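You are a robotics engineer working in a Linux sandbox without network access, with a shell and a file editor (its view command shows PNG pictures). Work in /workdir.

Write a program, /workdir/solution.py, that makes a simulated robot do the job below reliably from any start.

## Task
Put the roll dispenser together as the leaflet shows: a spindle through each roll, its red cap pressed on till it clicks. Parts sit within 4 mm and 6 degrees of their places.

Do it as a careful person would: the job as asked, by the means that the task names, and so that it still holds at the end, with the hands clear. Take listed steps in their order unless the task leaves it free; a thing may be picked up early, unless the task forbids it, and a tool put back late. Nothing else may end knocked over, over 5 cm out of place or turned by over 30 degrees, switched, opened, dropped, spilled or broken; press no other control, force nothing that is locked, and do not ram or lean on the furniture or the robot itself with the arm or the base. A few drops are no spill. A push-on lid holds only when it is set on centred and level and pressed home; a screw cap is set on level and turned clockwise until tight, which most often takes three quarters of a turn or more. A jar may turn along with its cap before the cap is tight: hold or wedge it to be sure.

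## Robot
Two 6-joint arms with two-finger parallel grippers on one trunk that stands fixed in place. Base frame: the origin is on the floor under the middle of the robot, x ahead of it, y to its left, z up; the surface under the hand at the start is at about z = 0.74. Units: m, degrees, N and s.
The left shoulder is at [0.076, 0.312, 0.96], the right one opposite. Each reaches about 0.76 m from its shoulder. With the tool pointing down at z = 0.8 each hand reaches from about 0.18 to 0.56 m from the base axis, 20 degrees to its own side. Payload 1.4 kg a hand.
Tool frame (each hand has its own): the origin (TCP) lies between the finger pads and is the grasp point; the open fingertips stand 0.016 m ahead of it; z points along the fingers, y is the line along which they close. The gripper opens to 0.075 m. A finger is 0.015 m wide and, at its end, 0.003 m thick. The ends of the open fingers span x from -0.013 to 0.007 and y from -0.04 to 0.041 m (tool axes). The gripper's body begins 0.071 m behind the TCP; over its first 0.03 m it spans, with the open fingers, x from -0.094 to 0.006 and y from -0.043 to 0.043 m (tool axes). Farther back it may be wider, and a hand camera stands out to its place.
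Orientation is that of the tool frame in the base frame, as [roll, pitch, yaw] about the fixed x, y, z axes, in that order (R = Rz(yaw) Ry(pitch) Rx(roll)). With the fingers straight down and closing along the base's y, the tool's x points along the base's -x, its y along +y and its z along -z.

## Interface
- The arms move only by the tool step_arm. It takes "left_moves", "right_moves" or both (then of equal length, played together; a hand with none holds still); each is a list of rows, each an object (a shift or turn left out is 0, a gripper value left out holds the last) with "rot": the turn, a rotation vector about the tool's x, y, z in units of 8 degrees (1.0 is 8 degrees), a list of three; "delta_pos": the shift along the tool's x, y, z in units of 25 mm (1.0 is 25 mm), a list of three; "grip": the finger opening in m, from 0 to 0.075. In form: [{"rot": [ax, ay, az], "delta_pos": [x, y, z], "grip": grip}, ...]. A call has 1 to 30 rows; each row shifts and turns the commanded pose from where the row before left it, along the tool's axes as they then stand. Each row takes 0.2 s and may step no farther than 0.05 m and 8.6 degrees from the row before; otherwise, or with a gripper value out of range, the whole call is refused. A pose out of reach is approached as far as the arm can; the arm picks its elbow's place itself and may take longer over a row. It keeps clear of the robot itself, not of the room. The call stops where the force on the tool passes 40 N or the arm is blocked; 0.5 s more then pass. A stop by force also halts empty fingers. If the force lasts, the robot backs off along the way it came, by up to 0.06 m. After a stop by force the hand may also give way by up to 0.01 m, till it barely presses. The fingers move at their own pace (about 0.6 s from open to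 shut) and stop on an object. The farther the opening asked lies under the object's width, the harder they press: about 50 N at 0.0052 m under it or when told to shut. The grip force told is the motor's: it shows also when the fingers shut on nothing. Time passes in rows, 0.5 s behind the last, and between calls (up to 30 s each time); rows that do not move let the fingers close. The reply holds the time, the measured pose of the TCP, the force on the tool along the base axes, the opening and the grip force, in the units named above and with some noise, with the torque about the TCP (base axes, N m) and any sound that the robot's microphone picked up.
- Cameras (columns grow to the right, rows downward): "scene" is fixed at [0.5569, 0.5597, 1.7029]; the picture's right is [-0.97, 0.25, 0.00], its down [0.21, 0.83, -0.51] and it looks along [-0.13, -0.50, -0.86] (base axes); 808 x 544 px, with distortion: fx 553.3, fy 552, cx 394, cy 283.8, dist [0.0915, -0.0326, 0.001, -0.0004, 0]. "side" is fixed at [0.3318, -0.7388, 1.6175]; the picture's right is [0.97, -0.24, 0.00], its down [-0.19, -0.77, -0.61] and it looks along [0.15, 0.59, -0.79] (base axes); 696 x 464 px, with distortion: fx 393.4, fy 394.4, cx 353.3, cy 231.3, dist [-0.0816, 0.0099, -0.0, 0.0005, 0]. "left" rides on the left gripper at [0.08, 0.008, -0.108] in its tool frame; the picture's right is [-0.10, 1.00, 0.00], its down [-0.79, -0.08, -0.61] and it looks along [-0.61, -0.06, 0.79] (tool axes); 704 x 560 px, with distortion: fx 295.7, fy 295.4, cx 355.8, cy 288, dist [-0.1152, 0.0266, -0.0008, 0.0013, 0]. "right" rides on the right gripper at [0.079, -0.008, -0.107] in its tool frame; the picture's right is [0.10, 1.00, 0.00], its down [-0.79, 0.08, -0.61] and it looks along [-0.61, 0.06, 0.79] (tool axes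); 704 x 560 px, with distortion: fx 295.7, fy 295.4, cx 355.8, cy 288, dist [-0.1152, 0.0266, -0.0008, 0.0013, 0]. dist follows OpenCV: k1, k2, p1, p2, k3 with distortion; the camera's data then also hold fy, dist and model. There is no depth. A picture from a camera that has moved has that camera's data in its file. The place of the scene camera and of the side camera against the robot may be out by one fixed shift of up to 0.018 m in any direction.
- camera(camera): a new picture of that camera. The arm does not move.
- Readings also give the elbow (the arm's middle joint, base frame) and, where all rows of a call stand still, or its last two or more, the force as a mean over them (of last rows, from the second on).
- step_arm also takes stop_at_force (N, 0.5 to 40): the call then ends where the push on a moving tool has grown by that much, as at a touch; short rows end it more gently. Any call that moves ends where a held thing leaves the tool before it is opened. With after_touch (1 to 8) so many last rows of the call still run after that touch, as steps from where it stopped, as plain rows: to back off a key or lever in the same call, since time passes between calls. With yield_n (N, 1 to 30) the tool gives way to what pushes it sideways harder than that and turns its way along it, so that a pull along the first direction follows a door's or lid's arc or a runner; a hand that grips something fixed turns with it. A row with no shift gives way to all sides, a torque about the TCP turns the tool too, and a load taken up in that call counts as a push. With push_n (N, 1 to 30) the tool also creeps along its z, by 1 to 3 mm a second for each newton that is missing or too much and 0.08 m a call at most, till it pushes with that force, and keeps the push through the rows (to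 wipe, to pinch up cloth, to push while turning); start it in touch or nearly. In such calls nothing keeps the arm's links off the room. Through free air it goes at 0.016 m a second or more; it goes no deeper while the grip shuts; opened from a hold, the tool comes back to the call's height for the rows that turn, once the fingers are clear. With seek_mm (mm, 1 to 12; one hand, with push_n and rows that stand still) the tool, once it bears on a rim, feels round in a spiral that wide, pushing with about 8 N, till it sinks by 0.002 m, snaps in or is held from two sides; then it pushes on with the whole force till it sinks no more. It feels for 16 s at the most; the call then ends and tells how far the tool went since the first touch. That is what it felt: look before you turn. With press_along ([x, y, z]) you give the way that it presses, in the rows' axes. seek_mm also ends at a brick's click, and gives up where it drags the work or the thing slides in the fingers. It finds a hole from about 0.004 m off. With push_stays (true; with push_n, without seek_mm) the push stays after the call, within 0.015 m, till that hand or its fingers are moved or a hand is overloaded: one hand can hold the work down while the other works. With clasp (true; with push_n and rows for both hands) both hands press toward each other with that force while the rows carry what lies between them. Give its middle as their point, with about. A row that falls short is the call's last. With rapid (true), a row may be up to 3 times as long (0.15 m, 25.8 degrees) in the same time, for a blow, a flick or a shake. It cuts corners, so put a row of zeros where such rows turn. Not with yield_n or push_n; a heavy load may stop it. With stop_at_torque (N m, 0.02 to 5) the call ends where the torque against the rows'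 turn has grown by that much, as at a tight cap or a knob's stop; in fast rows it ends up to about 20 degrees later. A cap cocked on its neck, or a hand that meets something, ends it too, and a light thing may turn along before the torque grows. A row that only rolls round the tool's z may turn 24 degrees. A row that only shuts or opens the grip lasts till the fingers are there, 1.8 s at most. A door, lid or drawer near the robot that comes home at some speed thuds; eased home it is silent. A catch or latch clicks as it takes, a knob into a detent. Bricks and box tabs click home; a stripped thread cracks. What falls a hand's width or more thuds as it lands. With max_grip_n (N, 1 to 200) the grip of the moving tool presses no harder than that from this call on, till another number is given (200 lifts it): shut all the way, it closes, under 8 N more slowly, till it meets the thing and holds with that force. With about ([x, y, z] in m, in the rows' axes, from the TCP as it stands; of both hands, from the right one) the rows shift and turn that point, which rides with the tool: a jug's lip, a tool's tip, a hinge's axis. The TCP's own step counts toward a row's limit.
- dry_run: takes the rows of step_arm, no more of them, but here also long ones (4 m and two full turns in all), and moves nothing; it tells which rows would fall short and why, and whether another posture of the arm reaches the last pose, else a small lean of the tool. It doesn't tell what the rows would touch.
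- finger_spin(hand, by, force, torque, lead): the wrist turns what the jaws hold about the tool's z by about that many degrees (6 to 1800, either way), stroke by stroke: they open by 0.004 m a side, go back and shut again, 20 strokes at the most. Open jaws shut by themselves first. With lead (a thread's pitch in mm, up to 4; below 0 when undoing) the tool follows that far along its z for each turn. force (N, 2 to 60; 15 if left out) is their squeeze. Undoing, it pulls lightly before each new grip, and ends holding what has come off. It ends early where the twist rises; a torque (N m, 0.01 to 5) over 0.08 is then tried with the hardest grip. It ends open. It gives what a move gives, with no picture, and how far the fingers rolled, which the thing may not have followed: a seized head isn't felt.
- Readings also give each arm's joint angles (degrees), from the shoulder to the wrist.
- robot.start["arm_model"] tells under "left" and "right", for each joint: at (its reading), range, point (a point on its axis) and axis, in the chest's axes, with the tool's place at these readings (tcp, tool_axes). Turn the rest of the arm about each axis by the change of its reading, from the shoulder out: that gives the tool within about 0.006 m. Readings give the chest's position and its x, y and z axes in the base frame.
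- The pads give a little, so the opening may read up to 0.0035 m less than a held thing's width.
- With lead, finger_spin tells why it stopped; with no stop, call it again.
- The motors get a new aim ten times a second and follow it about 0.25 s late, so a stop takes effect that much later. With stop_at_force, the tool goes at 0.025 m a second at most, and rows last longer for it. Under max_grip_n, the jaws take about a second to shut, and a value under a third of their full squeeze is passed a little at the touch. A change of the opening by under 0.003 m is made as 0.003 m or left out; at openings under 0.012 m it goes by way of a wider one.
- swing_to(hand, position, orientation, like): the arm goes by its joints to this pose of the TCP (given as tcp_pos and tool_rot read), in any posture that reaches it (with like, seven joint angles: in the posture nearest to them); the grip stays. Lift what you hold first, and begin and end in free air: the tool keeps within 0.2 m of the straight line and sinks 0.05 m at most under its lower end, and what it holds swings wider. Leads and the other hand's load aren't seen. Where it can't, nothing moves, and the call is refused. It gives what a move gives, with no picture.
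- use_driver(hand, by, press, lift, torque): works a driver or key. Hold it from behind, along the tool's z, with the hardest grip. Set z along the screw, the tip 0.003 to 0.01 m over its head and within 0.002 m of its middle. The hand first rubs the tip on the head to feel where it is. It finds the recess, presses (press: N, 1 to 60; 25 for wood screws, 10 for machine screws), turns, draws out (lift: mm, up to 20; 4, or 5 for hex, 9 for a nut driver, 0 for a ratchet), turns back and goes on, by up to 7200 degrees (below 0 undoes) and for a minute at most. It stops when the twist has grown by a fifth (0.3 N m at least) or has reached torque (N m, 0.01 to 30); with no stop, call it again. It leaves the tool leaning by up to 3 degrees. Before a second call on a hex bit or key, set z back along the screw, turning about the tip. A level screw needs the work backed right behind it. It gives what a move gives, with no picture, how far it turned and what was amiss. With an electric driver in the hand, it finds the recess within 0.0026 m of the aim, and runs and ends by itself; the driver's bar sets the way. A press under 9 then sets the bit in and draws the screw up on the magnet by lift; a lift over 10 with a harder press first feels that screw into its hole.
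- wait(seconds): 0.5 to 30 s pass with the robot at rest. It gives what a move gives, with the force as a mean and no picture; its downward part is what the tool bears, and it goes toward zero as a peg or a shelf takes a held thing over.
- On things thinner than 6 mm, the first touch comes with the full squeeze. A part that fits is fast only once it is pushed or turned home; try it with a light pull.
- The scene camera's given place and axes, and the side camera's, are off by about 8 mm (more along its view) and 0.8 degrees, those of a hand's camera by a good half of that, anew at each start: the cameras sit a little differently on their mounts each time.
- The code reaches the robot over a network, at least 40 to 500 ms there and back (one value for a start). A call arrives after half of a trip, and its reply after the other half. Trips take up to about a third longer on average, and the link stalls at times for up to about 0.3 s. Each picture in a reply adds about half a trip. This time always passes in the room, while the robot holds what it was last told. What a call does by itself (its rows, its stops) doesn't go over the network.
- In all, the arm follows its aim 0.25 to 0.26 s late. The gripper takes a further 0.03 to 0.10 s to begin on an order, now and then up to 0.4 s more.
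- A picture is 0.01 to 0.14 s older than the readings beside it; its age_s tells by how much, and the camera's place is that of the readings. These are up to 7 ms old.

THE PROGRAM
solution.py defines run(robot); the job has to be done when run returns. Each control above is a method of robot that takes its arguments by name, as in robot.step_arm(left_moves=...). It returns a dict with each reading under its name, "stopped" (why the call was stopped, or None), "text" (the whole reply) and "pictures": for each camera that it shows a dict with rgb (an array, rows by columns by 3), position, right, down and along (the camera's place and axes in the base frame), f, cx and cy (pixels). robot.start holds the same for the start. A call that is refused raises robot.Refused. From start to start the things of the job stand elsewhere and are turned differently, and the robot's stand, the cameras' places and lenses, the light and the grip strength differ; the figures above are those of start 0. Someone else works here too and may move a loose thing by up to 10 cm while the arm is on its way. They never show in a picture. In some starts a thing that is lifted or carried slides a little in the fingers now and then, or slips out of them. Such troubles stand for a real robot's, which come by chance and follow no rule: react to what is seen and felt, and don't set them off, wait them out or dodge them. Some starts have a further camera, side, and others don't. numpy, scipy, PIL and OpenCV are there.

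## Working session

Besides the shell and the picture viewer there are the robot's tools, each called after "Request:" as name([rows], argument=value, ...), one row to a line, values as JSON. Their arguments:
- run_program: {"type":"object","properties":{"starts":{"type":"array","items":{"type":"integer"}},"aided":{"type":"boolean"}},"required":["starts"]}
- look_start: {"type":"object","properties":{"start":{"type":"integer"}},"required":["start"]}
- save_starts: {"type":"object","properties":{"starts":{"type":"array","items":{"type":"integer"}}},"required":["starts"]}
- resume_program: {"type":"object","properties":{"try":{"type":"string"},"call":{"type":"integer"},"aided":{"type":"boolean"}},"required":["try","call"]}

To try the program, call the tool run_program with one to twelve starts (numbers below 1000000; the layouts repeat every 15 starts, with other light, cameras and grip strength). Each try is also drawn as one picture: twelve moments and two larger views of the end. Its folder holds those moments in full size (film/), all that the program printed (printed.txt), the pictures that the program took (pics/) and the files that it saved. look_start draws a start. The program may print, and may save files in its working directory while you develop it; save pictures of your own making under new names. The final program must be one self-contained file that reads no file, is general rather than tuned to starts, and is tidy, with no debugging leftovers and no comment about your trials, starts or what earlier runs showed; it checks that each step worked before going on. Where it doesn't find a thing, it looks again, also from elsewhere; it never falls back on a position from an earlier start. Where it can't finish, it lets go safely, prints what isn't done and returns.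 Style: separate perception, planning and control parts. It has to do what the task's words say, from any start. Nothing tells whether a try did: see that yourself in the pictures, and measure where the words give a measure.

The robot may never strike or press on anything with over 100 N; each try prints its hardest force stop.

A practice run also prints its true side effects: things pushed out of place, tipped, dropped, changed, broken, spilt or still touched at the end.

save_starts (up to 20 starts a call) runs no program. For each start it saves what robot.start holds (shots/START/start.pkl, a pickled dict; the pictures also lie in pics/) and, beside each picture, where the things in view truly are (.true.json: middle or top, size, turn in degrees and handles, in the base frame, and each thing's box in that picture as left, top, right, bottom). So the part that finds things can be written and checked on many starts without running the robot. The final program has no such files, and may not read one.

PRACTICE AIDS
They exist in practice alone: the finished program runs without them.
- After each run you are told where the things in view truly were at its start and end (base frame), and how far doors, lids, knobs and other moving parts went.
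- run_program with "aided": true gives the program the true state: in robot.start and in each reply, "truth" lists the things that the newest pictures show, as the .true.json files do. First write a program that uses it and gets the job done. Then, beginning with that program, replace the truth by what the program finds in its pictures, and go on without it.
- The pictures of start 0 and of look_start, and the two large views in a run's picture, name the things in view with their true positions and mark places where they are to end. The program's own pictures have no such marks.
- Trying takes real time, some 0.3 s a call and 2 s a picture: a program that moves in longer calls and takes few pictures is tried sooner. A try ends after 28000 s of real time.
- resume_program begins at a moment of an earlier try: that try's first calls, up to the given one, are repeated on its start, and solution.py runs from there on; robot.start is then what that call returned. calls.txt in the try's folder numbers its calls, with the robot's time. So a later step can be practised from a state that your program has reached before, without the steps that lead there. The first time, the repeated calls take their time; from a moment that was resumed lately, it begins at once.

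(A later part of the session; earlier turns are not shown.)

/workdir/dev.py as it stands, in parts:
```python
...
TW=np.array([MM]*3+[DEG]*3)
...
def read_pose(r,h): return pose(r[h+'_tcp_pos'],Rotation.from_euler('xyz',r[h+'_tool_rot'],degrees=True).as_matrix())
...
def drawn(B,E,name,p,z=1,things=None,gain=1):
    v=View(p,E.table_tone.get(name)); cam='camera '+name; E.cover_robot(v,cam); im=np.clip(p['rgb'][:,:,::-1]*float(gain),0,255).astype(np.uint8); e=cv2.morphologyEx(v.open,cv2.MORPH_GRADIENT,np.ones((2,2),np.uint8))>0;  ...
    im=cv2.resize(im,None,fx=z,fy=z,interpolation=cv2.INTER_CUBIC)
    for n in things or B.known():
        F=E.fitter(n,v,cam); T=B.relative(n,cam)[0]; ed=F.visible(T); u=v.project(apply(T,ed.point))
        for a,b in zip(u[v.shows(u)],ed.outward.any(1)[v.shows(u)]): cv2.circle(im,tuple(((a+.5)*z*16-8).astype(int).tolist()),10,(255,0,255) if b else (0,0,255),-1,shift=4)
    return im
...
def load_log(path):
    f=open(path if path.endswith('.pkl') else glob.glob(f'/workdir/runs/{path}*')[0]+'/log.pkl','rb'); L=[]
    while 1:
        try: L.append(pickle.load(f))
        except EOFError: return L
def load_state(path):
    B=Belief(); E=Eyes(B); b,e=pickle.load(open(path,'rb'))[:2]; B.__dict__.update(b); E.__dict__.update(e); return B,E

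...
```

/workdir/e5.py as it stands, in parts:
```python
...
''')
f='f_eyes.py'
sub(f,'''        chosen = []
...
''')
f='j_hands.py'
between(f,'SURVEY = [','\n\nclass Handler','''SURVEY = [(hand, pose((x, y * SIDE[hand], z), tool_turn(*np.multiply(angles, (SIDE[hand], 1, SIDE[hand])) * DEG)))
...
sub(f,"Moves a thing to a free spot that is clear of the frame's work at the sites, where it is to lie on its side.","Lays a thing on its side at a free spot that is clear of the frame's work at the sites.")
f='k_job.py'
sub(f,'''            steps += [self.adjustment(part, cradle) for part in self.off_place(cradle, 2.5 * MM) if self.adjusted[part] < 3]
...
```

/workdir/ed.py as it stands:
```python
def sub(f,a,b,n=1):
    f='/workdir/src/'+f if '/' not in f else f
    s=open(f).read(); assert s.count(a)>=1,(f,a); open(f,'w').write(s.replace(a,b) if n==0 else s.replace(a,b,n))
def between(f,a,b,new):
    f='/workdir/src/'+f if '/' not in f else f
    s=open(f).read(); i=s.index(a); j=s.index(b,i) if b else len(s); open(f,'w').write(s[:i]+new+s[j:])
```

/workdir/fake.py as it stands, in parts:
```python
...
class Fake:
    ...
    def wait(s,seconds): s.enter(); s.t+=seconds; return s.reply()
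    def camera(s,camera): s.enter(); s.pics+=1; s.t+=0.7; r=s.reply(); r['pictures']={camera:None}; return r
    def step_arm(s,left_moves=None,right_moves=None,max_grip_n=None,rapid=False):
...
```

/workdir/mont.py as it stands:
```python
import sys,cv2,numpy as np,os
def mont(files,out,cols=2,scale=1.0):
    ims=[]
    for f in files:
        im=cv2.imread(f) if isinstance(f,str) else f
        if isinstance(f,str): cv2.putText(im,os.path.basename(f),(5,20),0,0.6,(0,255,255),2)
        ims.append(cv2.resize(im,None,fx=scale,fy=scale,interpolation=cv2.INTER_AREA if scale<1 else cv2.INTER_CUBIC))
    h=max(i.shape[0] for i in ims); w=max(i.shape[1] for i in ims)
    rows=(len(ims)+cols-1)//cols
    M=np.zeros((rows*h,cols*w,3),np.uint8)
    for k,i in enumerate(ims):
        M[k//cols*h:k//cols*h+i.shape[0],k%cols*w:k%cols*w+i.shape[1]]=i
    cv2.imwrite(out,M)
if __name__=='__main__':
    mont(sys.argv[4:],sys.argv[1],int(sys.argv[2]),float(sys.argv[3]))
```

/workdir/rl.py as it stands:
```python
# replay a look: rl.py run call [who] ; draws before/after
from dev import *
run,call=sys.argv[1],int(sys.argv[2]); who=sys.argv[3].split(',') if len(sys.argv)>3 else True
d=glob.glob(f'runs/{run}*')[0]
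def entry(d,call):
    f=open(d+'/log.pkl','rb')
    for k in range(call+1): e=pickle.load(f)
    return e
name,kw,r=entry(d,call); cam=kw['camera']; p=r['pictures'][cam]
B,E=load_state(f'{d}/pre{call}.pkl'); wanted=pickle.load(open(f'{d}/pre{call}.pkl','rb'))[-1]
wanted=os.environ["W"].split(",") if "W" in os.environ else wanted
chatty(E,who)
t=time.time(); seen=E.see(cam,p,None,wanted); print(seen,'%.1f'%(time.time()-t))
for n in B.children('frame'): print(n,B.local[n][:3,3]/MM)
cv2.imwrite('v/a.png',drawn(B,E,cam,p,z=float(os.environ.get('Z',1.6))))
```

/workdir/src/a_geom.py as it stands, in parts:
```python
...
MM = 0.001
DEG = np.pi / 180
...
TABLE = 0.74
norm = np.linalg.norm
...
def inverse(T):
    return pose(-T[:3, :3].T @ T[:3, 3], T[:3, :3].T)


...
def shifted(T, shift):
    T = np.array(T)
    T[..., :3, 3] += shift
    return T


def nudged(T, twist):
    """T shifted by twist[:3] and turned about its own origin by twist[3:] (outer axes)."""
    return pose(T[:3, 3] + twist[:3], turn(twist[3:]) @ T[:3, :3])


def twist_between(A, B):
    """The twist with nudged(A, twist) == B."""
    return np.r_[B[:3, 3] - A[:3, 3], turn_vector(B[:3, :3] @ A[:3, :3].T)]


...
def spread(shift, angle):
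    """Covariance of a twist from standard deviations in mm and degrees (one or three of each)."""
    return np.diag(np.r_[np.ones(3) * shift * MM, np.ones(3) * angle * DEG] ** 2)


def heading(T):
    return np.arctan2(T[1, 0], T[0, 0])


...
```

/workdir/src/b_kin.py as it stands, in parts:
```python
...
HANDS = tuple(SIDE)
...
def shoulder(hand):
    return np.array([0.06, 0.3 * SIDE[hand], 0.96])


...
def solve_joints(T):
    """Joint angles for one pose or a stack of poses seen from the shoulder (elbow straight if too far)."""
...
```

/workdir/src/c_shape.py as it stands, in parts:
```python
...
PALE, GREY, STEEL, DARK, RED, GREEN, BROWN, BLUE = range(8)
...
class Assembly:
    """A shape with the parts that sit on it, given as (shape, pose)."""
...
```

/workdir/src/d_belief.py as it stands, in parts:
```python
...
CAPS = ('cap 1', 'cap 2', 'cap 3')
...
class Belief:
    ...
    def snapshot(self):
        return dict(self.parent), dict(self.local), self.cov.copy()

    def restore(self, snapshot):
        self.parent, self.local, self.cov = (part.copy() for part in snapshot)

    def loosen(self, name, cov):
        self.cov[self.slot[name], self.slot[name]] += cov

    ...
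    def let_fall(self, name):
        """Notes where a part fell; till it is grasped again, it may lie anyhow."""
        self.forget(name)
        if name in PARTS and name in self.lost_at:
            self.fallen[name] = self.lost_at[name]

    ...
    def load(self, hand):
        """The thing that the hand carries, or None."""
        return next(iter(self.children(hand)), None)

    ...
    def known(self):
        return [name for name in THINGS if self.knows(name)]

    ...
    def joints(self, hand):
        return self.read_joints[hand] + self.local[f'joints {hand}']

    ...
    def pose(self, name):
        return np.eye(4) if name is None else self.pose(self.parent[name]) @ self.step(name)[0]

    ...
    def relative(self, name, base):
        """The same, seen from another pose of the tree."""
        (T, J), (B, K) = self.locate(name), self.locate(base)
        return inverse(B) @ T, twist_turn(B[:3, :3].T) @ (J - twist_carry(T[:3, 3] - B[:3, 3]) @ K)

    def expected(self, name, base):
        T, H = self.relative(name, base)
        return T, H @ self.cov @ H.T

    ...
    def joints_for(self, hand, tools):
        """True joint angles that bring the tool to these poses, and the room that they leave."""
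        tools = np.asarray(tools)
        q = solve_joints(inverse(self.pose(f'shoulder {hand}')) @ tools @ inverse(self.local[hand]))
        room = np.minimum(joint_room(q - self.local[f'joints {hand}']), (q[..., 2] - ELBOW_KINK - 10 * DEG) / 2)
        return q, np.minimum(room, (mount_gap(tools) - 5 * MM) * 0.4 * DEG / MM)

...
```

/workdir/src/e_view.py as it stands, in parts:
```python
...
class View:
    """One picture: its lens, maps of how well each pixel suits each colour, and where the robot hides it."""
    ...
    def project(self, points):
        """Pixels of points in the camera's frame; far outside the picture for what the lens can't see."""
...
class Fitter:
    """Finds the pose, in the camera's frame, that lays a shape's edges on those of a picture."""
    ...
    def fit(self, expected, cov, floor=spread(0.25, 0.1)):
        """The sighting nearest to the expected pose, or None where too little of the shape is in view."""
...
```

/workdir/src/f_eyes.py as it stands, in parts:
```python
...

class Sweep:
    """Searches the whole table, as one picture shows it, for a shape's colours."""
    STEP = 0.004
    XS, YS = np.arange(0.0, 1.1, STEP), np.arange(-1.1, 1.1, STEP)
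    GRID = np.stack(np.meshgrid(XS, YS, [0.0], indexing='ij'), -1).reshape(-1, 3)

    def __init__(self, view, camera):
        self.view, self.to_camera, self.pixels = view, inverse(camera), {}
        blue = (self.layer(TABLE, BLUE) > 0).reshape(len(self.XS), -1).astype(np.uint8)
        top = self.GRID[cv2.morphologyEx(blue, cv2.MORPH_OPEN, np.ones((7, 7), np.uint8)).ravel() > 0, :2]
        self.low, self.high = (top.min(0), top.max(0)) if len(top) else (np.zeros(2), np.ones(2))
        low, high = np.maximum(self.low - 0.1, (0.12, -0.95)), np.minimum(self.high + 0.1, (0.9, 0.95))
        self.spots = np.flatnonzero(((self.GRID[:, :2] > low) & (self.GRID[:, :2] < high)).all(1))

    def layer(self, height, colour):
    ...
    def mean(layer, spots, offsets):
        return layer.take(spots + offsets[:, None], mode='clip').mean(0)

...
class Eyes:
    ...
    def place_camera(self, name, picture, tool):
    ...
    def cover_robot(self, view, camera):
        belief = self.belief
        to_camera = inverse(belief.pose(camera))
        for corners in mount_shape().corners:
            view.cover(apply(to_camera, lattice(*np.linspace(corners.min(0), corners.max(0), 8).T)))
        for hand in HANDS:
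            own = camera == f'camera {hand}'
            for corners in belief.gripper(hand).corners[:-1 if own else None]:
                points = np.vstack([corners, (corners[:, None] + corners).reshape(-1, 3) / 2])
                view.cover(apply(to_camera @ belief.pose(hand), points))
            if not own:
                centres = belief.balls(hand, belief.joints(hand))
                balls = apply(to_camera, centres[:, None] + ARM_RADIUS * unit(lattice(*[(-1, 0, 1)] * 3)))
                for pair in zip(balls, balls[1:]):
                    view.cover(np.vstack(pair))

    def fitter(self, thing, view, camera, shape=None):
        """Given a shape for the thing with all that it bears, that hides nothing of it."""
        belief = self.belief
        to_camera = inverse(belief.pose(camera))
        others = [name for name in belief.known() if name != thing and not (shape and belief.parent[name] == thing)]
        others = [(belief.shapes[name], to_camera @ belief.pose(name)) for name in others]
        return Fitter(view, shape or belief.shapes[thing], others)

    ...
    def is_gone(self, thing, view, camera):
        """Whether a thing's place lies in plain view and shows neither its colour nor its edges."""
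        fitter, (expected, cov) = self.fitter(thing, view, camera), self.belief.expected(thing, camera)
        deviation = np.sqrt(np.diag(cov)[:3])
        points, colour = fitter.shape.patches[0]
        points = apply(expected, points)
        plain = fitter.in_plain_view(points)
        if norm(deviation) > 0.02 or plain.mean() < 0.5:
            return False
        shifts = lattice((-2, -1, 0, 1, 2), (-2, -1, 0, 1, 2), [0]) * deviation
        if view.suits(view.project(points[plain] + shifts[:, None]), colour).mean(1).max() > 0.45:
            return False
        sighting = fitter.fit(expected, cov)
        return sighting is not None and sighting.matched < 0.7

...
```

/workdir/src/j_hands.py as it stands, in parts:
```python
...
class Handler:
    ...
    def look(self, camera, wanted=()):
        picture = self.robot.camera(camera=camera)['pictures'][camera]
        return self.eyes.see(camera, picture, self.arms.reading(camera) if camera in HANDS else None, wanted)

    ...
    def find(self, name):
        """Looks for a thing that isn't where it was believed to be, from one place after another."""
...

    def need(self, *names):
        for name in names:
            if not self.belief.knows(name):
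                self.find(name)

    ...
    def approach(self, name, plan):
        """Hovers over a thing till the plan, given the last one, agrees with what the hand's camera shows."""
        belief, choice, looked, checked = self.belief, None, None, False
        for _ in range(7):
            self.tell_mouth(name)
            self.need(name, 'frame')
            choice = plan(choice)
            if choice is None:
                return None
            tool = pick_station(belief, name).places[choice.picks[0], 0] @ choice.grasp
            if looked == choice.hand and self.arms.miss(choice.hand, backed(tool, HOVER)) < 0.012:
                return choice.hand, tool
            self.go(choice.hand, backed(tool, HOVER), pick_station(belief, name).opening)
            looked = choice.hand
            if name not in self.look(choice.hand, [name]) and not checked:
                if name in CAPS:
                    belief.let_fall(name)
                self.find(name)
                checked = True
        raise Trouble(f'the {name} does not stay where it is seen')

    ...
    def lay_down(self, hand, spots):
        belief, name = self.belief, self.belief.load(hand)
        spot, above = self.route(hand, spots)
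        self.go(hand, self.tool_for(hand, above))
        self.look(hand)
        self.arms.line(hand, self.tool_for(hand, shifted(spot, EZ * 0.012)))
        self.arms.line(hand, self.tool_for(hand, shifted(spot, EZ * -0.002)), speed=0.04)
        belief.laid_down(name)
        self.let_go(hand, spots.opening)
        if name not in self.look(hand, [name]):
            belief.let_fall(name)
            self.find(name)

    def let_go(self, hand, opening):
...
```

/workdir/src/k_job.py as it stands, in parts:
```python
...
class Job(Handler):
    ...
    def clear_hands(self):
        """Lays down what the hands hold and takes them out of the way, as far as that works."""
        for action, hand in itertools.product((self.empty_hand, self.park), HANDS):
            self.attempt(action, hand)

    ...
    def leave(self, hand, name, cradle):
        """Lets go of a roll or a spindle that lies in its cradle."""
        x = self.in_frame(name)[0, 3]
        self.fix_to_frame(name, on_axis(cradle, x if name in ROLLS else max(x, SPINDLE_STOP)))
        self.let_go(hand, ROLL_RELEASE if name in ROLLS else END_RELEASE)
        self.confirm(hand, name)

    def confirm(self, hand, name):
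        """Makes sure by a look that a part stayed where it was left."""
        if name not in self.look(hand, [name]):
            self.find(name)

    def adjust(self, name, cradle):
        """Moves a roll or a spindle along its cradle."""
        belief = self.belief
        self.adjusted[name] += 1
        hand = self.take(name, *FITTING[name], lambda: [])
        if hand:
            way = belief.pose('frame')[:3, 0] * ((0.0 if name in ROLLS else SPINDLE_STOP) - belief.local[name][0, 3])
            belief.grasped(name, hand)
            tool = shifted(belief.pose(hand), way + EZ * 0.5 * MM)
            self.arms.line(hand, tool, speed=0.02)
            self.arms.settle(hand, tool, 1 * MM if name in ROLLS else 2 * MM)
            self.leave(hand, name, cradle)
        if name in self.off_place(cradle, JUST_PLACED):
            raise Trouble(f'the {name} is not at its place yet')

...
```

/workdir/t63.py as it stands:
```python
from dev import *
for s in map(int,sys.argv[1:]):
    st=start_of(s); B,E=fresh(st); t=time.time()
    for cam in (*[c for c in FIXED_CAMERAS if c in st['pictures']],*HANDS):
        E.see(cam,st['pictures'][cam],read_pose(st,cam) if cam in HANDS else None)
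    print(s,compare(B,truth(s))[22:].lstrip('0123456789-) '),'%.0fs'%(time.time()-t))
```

View /workdir/v/m.png

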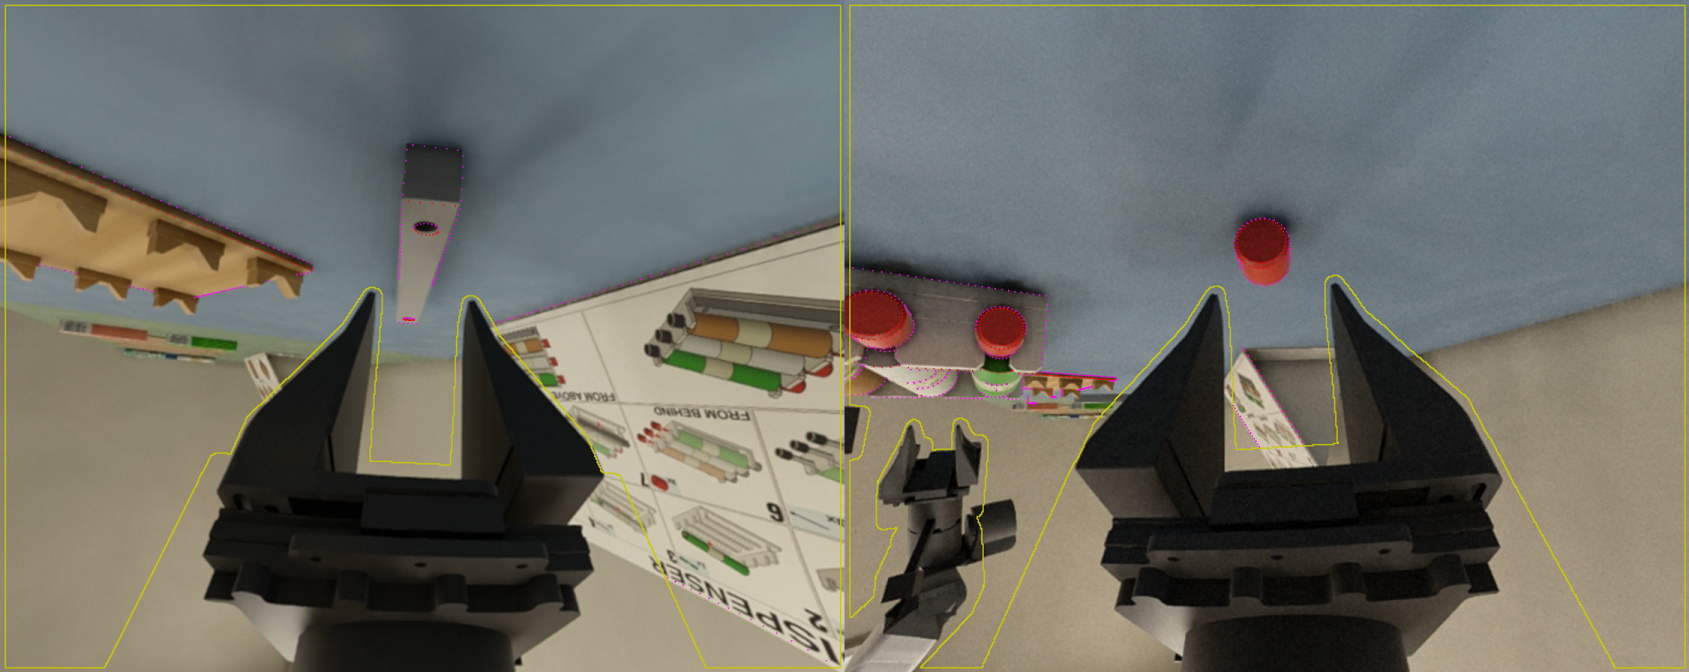

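```bash
cd /workdir; python3 - <<'E'
from ed import *
sub('f_eyes.py','''class Sweep:
''','''def is_grazed(camera, points):
    """Whether a camera sees the table at these points too flatly to tell what lies there."""
    return norm(points[..., :2] - camera[:2, 3], axis=-1) > 4 * (camera[2, 3] - TABLE)


class Sweep:
''')
sub('f_eyes.py','''        self.spots = np.flatnonzero(((self.GRID[:, :2] > low) & (self.GRID[:, :2] < high)).all(1))
''','''        inside = ((self.GRID[:, :2] > low) & (self.GRID[:, :2] < high)).all(1)
        self.spots = np.flatnonzero(inside & ~is_grazed(camera, self.GRID))
''')
sub('f_eyes.py','''        fitter, (expected, cov) = self.fitter(thing, view, camera), self.belief.expected(thing, camera)
        deviation = np.sqrt(np.diag(cov)[:3])
''','''        belief = self.belief
        fitter, (expected, cov) = self.fitter(thing, view, camera), belief.expected(thing, camera)
        deviation = np.sqrt(np.diag(cov)[:3])
''')
sub('f_eyes.py','''        if norm(deviation) > 0.02 or plain.mean() < 0.5:
''','''        if norm(deviation) > 0.02 or plain.mean() < 0.5 or is_grazed(belief.pose(camera), belief.pose(thing)[:3, 3]):
''')
between('k_job.py','    def confirm(self, hand, name):','    def adjust(self','')
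sub('j_hands.py','''    def need(self, *names):''','''    def confirm(self, hand, name):
        """Makes sure by a near look that a thing is at its place; a loose cap that isn't may stand on end."""
        if name not in self.look(hand, [name]):
            if name in CAPS and self.belief.parent.get(name) is None:
                self.belief.let_fall(name)
            self.find(name)

    def need(self, *names):''')
sub('j_hands.py','''        if name not in self.look(hand, [name]):
            belief.let_fall(name)
            self.find(name)
''','''        self.confirm(hand, name)
''')
sub('j_hands.py','''            if name not in self.look(choice.hand, [name]) and not checked:
                if name in CAPS:
                    belief.let_fall(name)
                self.find(name)
                checked = True
''','''            if doubted:
                self.look(choice.hand, [name])
            else:
                doubted = not self.confirm(choice.hand, name)
''')
sub('j_hands.py','belief, choice, looked, checked = self.belief, None, None, False','belief, choice, looked, doubted = self.belief, None, None, False')
sub('j_hands.py','''        """Makes sure by a near look that a thing is at its place; a loose cap that isn't may stand on end."""
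        if name not in self.look(hand, [name]):
            if name in CAPS and self.belief.parent.get(name) is None:
                self.belief.let_fall(name)
            self.find(name)
''','''        """Returns whether a near look shows a thing, and else finds it; a loose cap may then stand on end."""
        if name in self.look(hand, [name]):
            return True
        if name in CAPS and self.belief.parent.get(name) is None:
            self.belief.let_fall(name)
        self.find(name)
        return False
''')
E
grep -n "confirm(" src/*.py | cut -c1-140; grep -n "def lay_down" -A12 src/j_hands.py; grep -n "lay_down" src/k_job.py
```

```text
src/j_hands.py:128:    def confirm(self, hand, name):
src/j_hands.py:171:                doubted = not self.confirm(choice.hand, name)
src/j_hands.py:288:        self.confirm(hand, name)
src/k_job.py:220:        self.confirm(hand, 'frame')
src/k_job.py:243:        self.confirm(hand, name)
src/k_job.py:382:        self.confirm('left', name)
src/k_job.py:462:                    return self.confirm(hand, 'bar')
279:    def lay_down(self, hand, spots):
280-        belief, name = self.belief, self.belief.load(hand)
281-        spot, above = self.route(hand, spots)
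282-        self.go(hand, self.tool_for(hand, above))
283-        self.look(hand)
284-        self.arms.line(hand, self.tool_for(hand, shifted(spot, EZ * 0.012)))
285-        self.arms.line(hand, self.tool_for(hand, shifted(spot, EZ * -0.002)), speed=0.04)
286-        belief.laid_down(name)
287-        self.let_go(hand, spots.opening)
288-        self.confirm(hand, name)
289-
290-    def let_go(self, hand, opening):
291-        self.arms.grip(hand, opening)
119:                return self.lay_down(hand, spot_station(belief, name, [belief.pose('frame')]))
441:            self.lay_down(hand, tipping_station(belief, 'bar'))
```

```bash
cd /workdir; python3 - <<'E'
from ed import *
sub('k_job.py','''                    return self.confirm(hand, 'bar')
''','''                    self.confirm(hand, 'bar')
                    return
''')
sub('k_job.py','''        """Lays down what the hands hold and takes them out of the way, as far as that works."""
        for action, hand in itertools.product((self.empty_hand, self.park), HANDS):
''','''        """Lets go of what is only held fast, lays down what is carried, and takes the hands out of the way."""
        hands = sorted(HANDS, key=lambda hand: bool(self.belief.load(hand)))
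        for action, hand in itertools.product((self.empty_hand, self.park), hands):
''')
E
awk 'length>120{print FILENAME": "FNR}' src/[a-l]*.py; python3 rl.py 021_start80 20 none | head -1;  python3 rl.py 021_start80 15 frame,rest | cut -c1-150 | head -20; (python3 t63.py 0 1 2 3 4 5 6 7 > a0.txt &  python3 t63.py 8 9 10 11 12 13 14 > a1.txt; wait); cat a0.txt a1.txt | grep -c ":-"
```

```text
{'cap 1', 'cap 2', 'rest', 'green roll', 'cap 3', 'brown roll', 'leaflet', 'frame'} 4.0
    frame left sd4.3 82 m0.29 c0.40 e-16 sh0.16 surp 3.6 [ 326.98 -130.12  739.56] -104
    frame left sd4.3 82 m0.29 c0.40 e-16 sh0.16 surp 3.6 [ 326.98 -130.12  739.56] -104
    rest left sd4.7 120 m0.14 c0.01 e-49 sh0.98 surp 1.7 [ 414.83 -537.51  739.04] -114
    frame left sd17.5 296 m0.22 c0.22 e-92 sh0.38 surp 78.9 [ 319.04 -126.04  739.42] -108
    rest left sd12.2 93 m0.18 c0.00 e-34 sh0.95 surp 37.7 [ 404.96 -535.25  738.69] -108
    frame left sd20.9 109 m0.39 c0.85 e-2 sh0.36 surp 25.5 [ 356.81 -146.98  766.99] -104
    frame left sd20.9 109 m0.39 c0.85 e-2 sh0.36 surp 25.5 [ 356.81 -146.98  766.99] -104
    rest left sd32.9 121 m0.47 c0.60 e15 sh1.00 surp 18.1 [ 454.27 -547.12  809.92] -114
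    frame left sd26.9 303 m0.53 c0.65 e62 sh0.65 surp 243.7 [ 377.46 -150.    770.98] -111
    rest left sd34.8 123 m0.63 c0.51 e43 sh1.00 surp 20.6 [ 462.21 -538.34  810.2 ] -111
{'cap 1'} 8.9
green roll [-2.26 76.65 35.05]
white roll [-2.38 15.55 35.29]
brown roll [ -1.47 -43.44  34.97]
spindle 1 [ 2.92 75.09 36.78]
spindle 2 [ 4.2  15.5  36.42]
spindle 3 [  5.66 -43.49  36.31]
cap 2 [-128.03   16.82   34.08]
cap 3 [-127.28   76.82   33.63]
1
```

View /workdir/v/a.png

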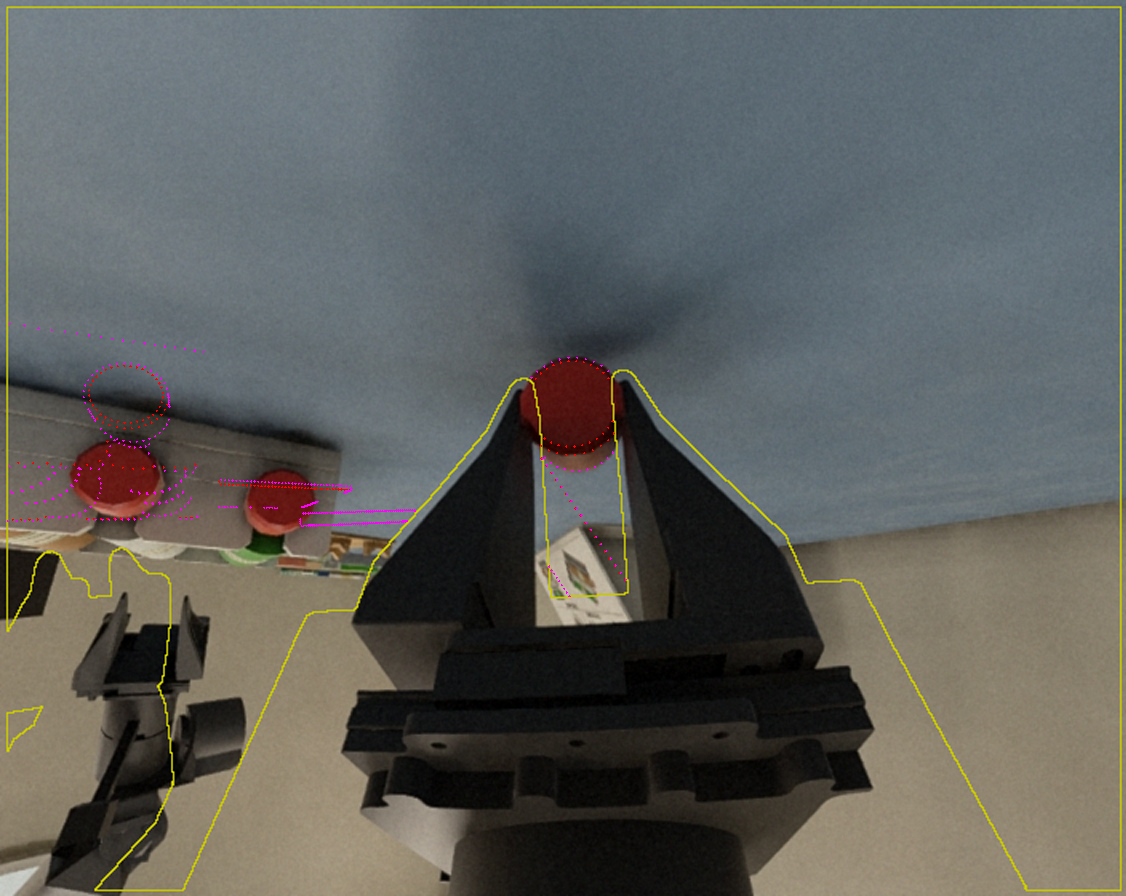

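```bash
cd /workdir; cat > t67.py <<'E'
from dev import *
L=load_log('021_start80')
B,E=load_state('runs/021_start80/pre15.pkl')
for k in (1,2,4,5,12,13,14,15,16,19,20):
    n,kw,r=L[k]
    if n=='camera':
        p=r['pictures']['left']; T=pose(p['position'],Rotation.from_matrix(np.c_[p['right'],p['down'],p['along']]).as_matrix())@inverse(E.given_mount['left']); x={a:b for a,b in p.items() if a in('age_s',)}; x['keys']=[a for a in r if a not in('pictures','truth')]
    else: T=read_pose(r,'left'); x=len(kw.get('left_moves',[]))
    print(k,n,r.get('time'),(solve_joints(shifted(T,-shoulder('left')))/DEG).round(1),x)
print(L[14][2]['text'][:600]); print(L[15][2]['text'][:400])
for m in L[14][1]['left_moves']: print(np.round(m['rot'],2),np.round(m['delta_pos'],2))
E
python3 t67.py
```

```text
1 step_arm 498.6 [-10.5  70.   37.2  67.4 -38.2 -89.4] 7
2 camera None [-10.6  70.8  35.7  68.1 -38.2 -89.4] {'age_s': 0.028, 'keys': ['stopped', 'text', 'taken']}
4 step_arm 505.4 [-10.9  69.2  40.3  66.2 -38.4 -89.6] 1
5 camera None [-10.9  70.   38.9  66.9 -38.4 -89.6] {'age_s': 0.043, 'keys': ['stopped', 'text', 'taken']}
12 step_arm 518.8 [-15.2  74.1  27.6  69.7 -37.8 -83.6] 5
13 step_arm 522.4 [-15.3  73.9  28.1  69.4 -37.7 -83.5] 1
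14 step_arm 524.9 [-17.   51.6  73.6  24.5 -25.2 -40.4] 5
15 camera None [-17.   51.9  73.1  24.5 -25.3 -40.4] {'age_s': 0.025, 'keys': ['stopped', 'text', 'taken']}
16 step_arm 534.0 [-17.3  57.3  73.3  22.3 -24.7 -39.9] 3
19 step_arm 538.0 [-13.8  47.6  83.1  22.2 -26.1 -42.6] 5
20 camera None [-13.8  47.9  82.6  22.5 -26.1 -42.6] {'age_s': 0.042, 'keys': ['stopped', 'text', 'taken']}
time: 524.9
left_tcp_pos: [0.5747, 0.0954, 0.8107]
left_tool_rot: [176.6, 38.5, 114.5]
left_wrist_force: [-3.5, 2.3, 2.3]
left_ft_torque: [-0.01, 0.01, -0.03]
left_width: 0.0268
left_finger_force: 56.1
left_joint angles: [17.0, 51.6, 0.0, 73.6, 24.5, 64.8, -40.3]
left_elbow: [0.2771, 0.234, 1.1239]
right_tcp_pos: [0.3046, -0.2846, 0.8421]
right_tool_rot: [179.6, -25.4, 77.3]
right_wrist_force: [-0.2, -0.4, -0.2]
right_ft_torque: [0.02, -0.03, -0.02]
right_width: 0.0418
right_finger_force: 0.2
right_joint angles: [-23.0, 8.8, 0.0, 138.5, 37.1, 64.9, 78.8]
right_elbow: [0.1161, -0.3241, 1.2212]

taken
[-0.42  0.23 -0.76] [0.15 0.11 0.04]
[-0.47  0.15 -0.78] [0.11 0.02 0.03]
[-0.49  0.07 -0.8 ] [ 0.09 -0.07  0.01]
[-0.51 -0.01 -0.82] [ 0.09 -0.16 -0.04]
[-0.5  -0.1  -0.83] [ 0.11 -0.23 -0.09]
```

```bash
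cd /workdir; cat > t68.py <<'E'
from dev import *
run,call=sys.argv[1],int(sys.argv[2]); L=load_log(run); d=glob.glob(f'runs/{run}*')[0]
B,E=load_state(f'{d}/pre{call}.pkl'); cam=L[call][1]['camera']; p=L[call][2]['pictures'][cam]; camera='camera '+cam
E.place_camera(cam,p,None); view=View(p,E.table_tone[cam]); E.cover_robot(view,camera); T0=B.pose(cam); q0=B.joints(cam)
parts=[(B.shapes[t],B.relative(t,'frame')[0]) for t in B.known() if t not in('frame','leaflet') and B.parent[t] not in HANDS]
scene=Assembly(B.shapes['frame'],parts); s0=B.snapshot(); best=None; rng=np.random.default_rng(0)
for k in range(40):
    B.restore(s0); B.local[cam]=nudged(B.local[cam],rng.normal(size=6)*np.r_[[0.008]*3,[6*DEG]*3]); B.loosen(cam,spread(10,3))
    s=Fitter(view,scene).fit(*B.expected('frame',camera),spread(1,0.2))
    if s and (best is None or s.evidence>best.evidence): best=s
B.restore(s0); print(best[3:])
C=B.pose('frame')@inverse(best.pose); T=C@inverse(B.local[camera]); print('tool twist',twist_between(T0,T)/TW)
print('joints',(B.joints_for(cam,T)[0]-q0)/DEG)
B.local[cam]=B.local[cam]@inverse(T0)@T
cv2.imwrite('v/a.png',drawn(B,E,cam,p,z=1.3))
E
python3 t68.py 021_start80 15; python3 t68.py 021_start80 2;  python3 t68.py 021_start80 5; python3 t68.py 020_start80 260; python3 t68.py 020_start80 275; python3 t68.py 021_start80 15 >/dev/null
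```

```text
(400, np.float64(0.53), np.float32(0.51872885), np.float64(78.31300659179688), np.float64(0.42283298097251587), 1.0)
tool twist [  5.85 -11.27 -27.37   3.68   0.44  -3.09]
joints [-1.71  6.63 -7.65  3.96  2.07 -3.3 ]
(835, np.float64(0.8167664670658683), np.float32(0.83633465), np.float64(579.8921997070313), np.float64(0.6706827309236948), np.float64(0.8888888888888888))
tool twist [ 7.94 -0.11  7.89 -0.36 -1.77  0.14]
joints [ 0.16  0.24 -1.99 -0.05 -0.02  0.02]
(679, np.float64(0.8085419734904271), np.float32(0.8603147), np.float64(463.05389404296875), np.float64(0.5950920245398773), np.float64(0.927710843373494))
tool twist [-8.52  2.19 -9.34  0.31  1.8   0.1 ]
joints [ 0.05 -0.56  3.02 -0.66 -0.03  0.03]
(821, np.float64(0.8258221680876979), np.float32(0.8354247), np.float64(578.9722778320313), np.float64(0.6637025060630558), np.float64(0.8888888888888888))
tool twist [ 8.24  0.11  7.66 -0.33 -1.72  0.15]
joints [ 0.18  0.5  -2.47  0.23 -0.   -0.01]
(483, np.float64(0.7763975155279503), np.float32(0.6953528), np.float64(296.57664794921874), np.float64(0.7582417582417582), np.float64(0.8627450980392157))
tool twist [-9.69  7.36 -4.89  0.92  1.46 -1.11]
joints [ 0.19  0.08  0.94  1.65 -0.42 -1.59]
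```

View /workdir/v/a.png

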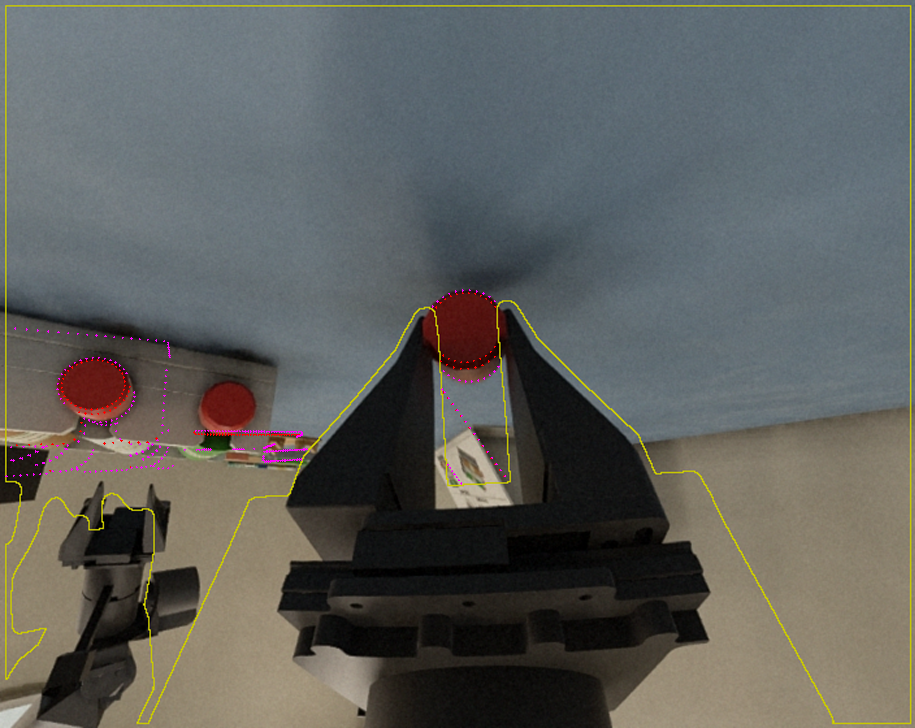

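```bash
cd /workdir; cat > t69.py <<'E'
from dev import *
run,call=sys.argv[1],int(sys.argv[2]); L=load_log(run); d=glob.glob(f'runs/{run}*')[0]
B,E=load_state(f'{d}/pre{call}.pkl'); cam=L[call][1]['camera']; p=L[call][2]['pictures'][cam]; camera='camera '+cam
E.place_camera(cam,p,None); view=View(p,E.table_tone[cam]); E.cover_robot(view,camera); T0=B.pose(cam); q0=B.joints(cam)
# by hand: red caps on the frame -> pixels
red=(view.colours[RED]>0.5).astype(np.uint8); n,lab,st,ce=cv2.connectedComponentsWithStats(red); print([(c.round(),a[4]) for c,a in zip(ce[1:],st[1:]) if a[4]>150])
for c in CAPS: print(c,B.parent[c],B.pose(c)[:3,3]/MM,view.project(B.relative(c,camera)[0][:3,3]))
print(T0[:3,3]/MM, p['position'], p['along'], L[20][2]['pictures']['left']['position'], L[20][2]['pictures']['left']['along'])
print(B.pose('frame')[:3,3]/MM,heading(B.pose('frame'))/DEG)
E
python3 t69.py 021_start80 15; python3 t69.py 021_start80 20; ls runs/021_start80/film | head -20; sed -n 10,18p runs/021_start80/calls.txt | cut -c1-200
```

```text
[(array([357., 254.]), np.int32(3273)), (array([ 72., 297.]), np.int32(2041)), (array([175., 312.]), np.int32(1355))]
cap 1 left [584.28  88.37 812.22] [359.11 259.23]
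cap 2 frame [376.6  -11.14 776.09] [-68.4  237.92]
cap 3 frame [434.6  -26.51 775.7 ] [ 80.97 251.49]
[580.35  94.9  818.27] [0.52 0.21 0.85] [ 0.39 -0.89 -0.24] [0.5  0.25 0.84] [ 0.4  -0.88 -0.27]
[ 329.09 -131.14  741.77] -104.12841676792856
[(array([349., 209.]), np.int32(2059)), (array([ 26., 265.]), np.int32(2121)), (array([130., 275.]), np.int32(1372))]
cap 1 None [578.9   90.66 753.7 ] [352.55 209.63]
cap 2 frame [376.6  -11.16 776.09] [ 26.06 269.32]
cap 3 frame [434.6  -26.52 775.7 ] [126.71 278.54]
[558.4  131.76 805.7 ] [0.5  0.25 0.84] [ 0.4  -0.88 -0.27] [0.5  0.25 0.84] [ 0.4  -0.88 -0.27]
[ 329.09 -131.16  741.77] -104.1279805722508
00_0s.png
01_40s.png
02_94s.png
03_123s.png
04_159s.png
05_197s.png
06_271s.png
07_337s.png
08_418s.png
09_519s.png
10_641s.png
11_742s.png
10 35.6 s camera
11 40.0 s step_arm
12 42.2 s step_arm
13 42.4 s camera
14 46.6 s step_arm
15 46.8 s camera
16 51.0 s camera
17 75.7 s step_arm
18 75.9 s camera
```

```bash
cd /workdir; cat >> t69.py <<'E'
qa=solve_joints(shifted(read_pose(L[call-2][2],cam),-shoulder(cam))); qb=solve_joints(shifted(read_pose(L[call-1][2],cam),-shoulder(cam)))
for f in np.arange(0.3,1.01,0.1):
    B.read_joints[cam]=qa+(qb-qa)*f
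    print('%.1f'%f,[view.project(B.relative(c,camera)[0][:3,3]).round() for c in CAPS[1:]])
from scipy.optimize import least_squares
print(L[call][2]['taken'],{k:v for k,v in p.items() if k!='rgb'})
E
python3 t69.py 021_start80 15 | tail -9; grep -n "^27[0-9] \|^26[0-9] " runs/021_start80/calls.txt | tr '\n' ';'
```

```text
0.3 [array([111., 296.]), array([182., 291.])]
0.4 [array([ 91., 293.]), array([167., 289.])]
0.5 [array([ 71., 288.]), array([153., 286.])]
0.6 [array([ 50., 282.]), array([139., 282.])]
0.7 [array([ 27., 274.]), array([124., 276.])]
0.8 [array([  2., 265.]), array([111., 269.])]
0.9 [array([-27., 253.]), array([ 97., 261.])]
1.0 [array([-60., 238.]), array([ 85., 252.])]
 {'position': array([0.52, 0.21, 0.85]), 'right': array([0.92, 0.38, 0.11]), 'down': array([-0.01, -0.26,  0.96]), 'along': array([ 0.39, -0.89, -0.24]), 'f': 295.7, 'cx': 355.8, 'cy': 288.0, 'fy': 295.4, 'dist': array([-0.12,  0.03, -0.  ,  0.  ,  0.  ]), 'model': 'radial', 'age_s': 0.025}
260:260 498.9 s camera;261:261 504.5 s step_arm;262:262 505.4 s step_arm;263:263 505.7 s camera;264:264 511.3 s step_arm;265:265 512.2 s step_arm;266:266 513.7 s step_arm;267:267 514.7 s step_arm;268:268 515.7 s step_arm;269:269 516.9 s step_arm;270:270 518.8 s step_arm;271:271 522.4 s step_arm;272:272 524.9 s step_arm;273:273 525.2 s camera;274:274 534.0 s step_arm;275:275 535.1 s step_arm;276:276 536.3 s step_arm;277:277 538.0 s step_arm;278:278 538.3 s camera;279:279 541.6 s step_arm;
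```

```bash
cd /workdir; sed -e 's|^parts=|qa=solve_joints(shifted(read_pose(L[call-2][2],cam),-shoulder(cam))); qb=B.read_joints[cam]; B.read_joints[cam]=(qa+qb)/2; view=View(p,E.table_tone[cam]); E.cover_robot(view,camera); T1=B.pose(cam); print("start-end",(qa-qb)/DEG)\nparts=|' -e 's|\[6\*DEG\]|[3*DEG]|' -e 's|@inverse(T0)@T|@inverse(T1)@T|' t68.py > t70.py; python3 t70.py 021_start80 15
```

```text
start-end [  1.76  22.02 -45.02  44.96 -12.39 -43.15]
(596, np.float64(0.3976510067114094), np.float32(0.4581321), np.float64(-18.962667846679693), np.float64(0.5826001955034213), np.float64(0.45454545454545453))
tool twist [ -2.91   7.58 -15.04   5.55   1.37 -14.49]
joints [  0.59   7.64 -14.23  17.77  -2.87 -17.77]
```

View /workdir/v/a.png

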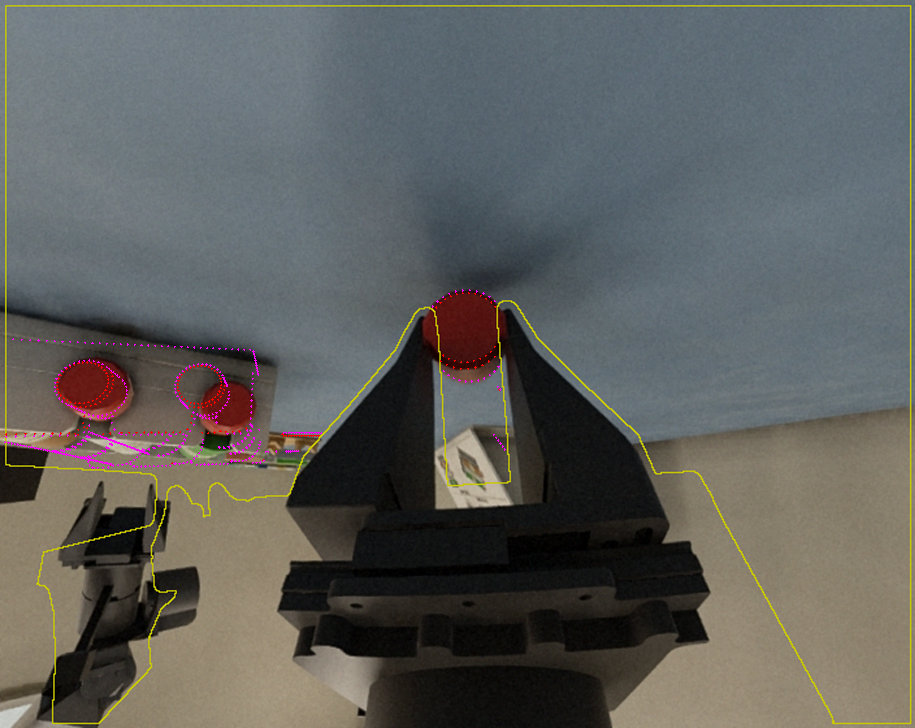

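```bash
cd /workdir; cat > solution.py <<'E'
import pickle,time
def run(robot):
    f=open('/workdir/runs/021_start80/log.pkl','rb'); L=[pickle.load(f) for _ in range(16)]; out=[]
    def burst():
        for k in range(4):
            out.append(robot.camera(camera='left')['pictures']['left'])
        robot.wait(seconds=2); out.append(robot.camera(camera='left')['pictures']['left'])
    for k in range(1,15):
        n,kw,r=L[k]
        if n=='step_arm': robot.step_arm(**kw)
        if k in (1,14): burst()
    pickle.dump(out,open('burst.pkl','wb'))
E
```

```text
(no output)
```

Request:
resume_program(try="020_start80", call=258, aided=true)

```text
start 80: the program ran to its end; ended at 521 s after 24 calls; force stops 0; side effects: dp cap is still touched; picture: runs/022_start80/film.png
truly, at the start (base frame, m): dispenser frame middle [0.359, -0.227, 0.769], turned 93.0 degrees; baking paper refill middle [0.553, -0.114, 0.762], turned -92.0 degrees; cling film refill middle [0.62, -0.061, 0.762], turned -91.0 degrees; food bag refill middle [0.466, 0.202, 0.762], turned -178.0 degrees; spindle middle [0.351, -0.517, 0.761], turned -24.0 degrees; spindle middle [0.406, -0.541, 0.761], turned -24.0 degrees; spindle middle [0.461, -0.566, 0.761], turned -24.0 degrees; guide bar middle [0.542, -0.806, 0.751], turned 177.0 degrees; end cap middle [0.345, 0.057, 0.754], turned -23.0 degrees; end cap middle [0.445, 0.137, 0.754], turned 17.0 degrees; end cap middle [0.571, 0.088, 0.754], turned -6.0 degrees; red label screen middle [0.457, 0.475, 0.746], turned -85.0 degrees; yellow label screen middle [0.542, 0.497, 0.746], turned -93.0 degrees; spindle rest middle [0.41, -0.531, 0.752], turned -114.0 degrees
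truly, at the end (base frame, m): dispenser frame middle [0.325, -0.125, 0.769], turned -103.0 degrees; baking paper refill middle [0.283, -0.115, 0.776], turned 77.0 degrees; cling film refill middle [0.341, -0.127, 0.776], turned 77.0 degrees; food bag refill middle [0.4, -0.14, 0.776], turned 77.0 degrees; spindle middle [0.398, -0.146, 0.776], turned -13.0 degrees; spindle middle [0.34, -0.133, 0.776], turned -13.0 degrees; spindle middle [0.281, -0.119, 0.776], turned -13.0 degrees; guide bar middle [0.542, -0.806, 0.751], turned 177.0 degrees; end cap middle [0.428, -0.018, 0.776], turned -13.0 degrees; end cap middle [0.369, -0.005, 0.776], turned -13.0 degrees; end cap middle [0.567, 0.093, 0.808], turned 33.0 degrees; spindle rest middle [0.41, -0.531, 0.752], turned -114.0 degrees; red label screen middle [0.457, 0.475, 0.746], turned -85.0 degrees; yellow label screen middle [0.542, 0.497, 0.746], turned -93.0 degrees
```

```bash
cd /workdir; cat > t71.py <<'E'
from dev import *
for p in pickle.load(open('runs/022_start80/burst.pkl','rb')):
    view=View(p); red=(view.colours[RED]>0.5).astype(np.uint8); n,lab,st,ce=cv2.connectedComponentsWithStats(red)
    print(p['age_s'],(np.array(p['position'])*1000).round(1),[c.round(1) for c,a in zip(ce[1:],st[1:]) if a[4]>250])
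E
python3 t71.py; tail -25 runs/022_start80/calls.txt | tr '\n' ';'
```

```text
0.034 [607.1 260.3 841.1] [array([340.8, 201.2]), array([237.3, 303.5]), array([182.8, 312.7])]
0.038 [607.  260.1 840.9] [array([357.5, 209.9]), array([243.7, 304.9]), array([190.5, 314.2])]
0.018 [606.8 260.1 840.7] [array([359. , 210.7]), array([244.1, 305.1]), array([191.1, 314.3])]
0.022 [606.8 260.1 840.6] [array([359. , 210.7]), array([244.2, 305.1]), array([191.2, 314.3])]
0.023 [606.7 260.1 840.5] [array([359.4, 210.8]), array([244.5, 305.3]), array([191.4, 314.3])]
0.05 [523.4 213.3 843.4] [array([357.4, 255.6]), array([ 66.6, 298.9]), array([170.3, 313.7])]
0.02 [520.9 214.1 843.3] [array([357.4, 255.6]), array([ 53.1, 287.1]), array([159.9, 302.3])]
0.031 [519.9 213.9 842.8] [array([357.5, 255.6]), array([ 29., 273.]), array([140.8, 287.5])]
0.045 [517.9 214.1 841.6] [array([357.5, 255.8]), array([ 17.8, 262.9]), array([124.5, 275.5])]
0.049 [519.8 213.7 843.1] [array([357.6, 255.8]), array([ 89.7, 252. ])]
258 495.5 s camera;259 497.9 s step_arm;260 498.1 s camera;261 498.5 s camera;262 498.9 s camera;263 499.2 s camera;264 502.1 s wait;265 502.4 s camera;266 503.5 s step_arm;267 504.5 s step_arm;268 505.9 s step_arm;269 506.8 s step_arm;270 508.1 s step_arm;271 509.2 s step_arm;272 510.1 s step_arm;273 511.3 s step_arm;274 513.0 s step_arm;275 514.0 s step_arm;276 515.8 s step_arm;277 516.1 s camera;278 516.4 s camera;279 516.8 s camera;280 517.2 s camera;281 520.1 s wait;282 520.3 s camera;
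```

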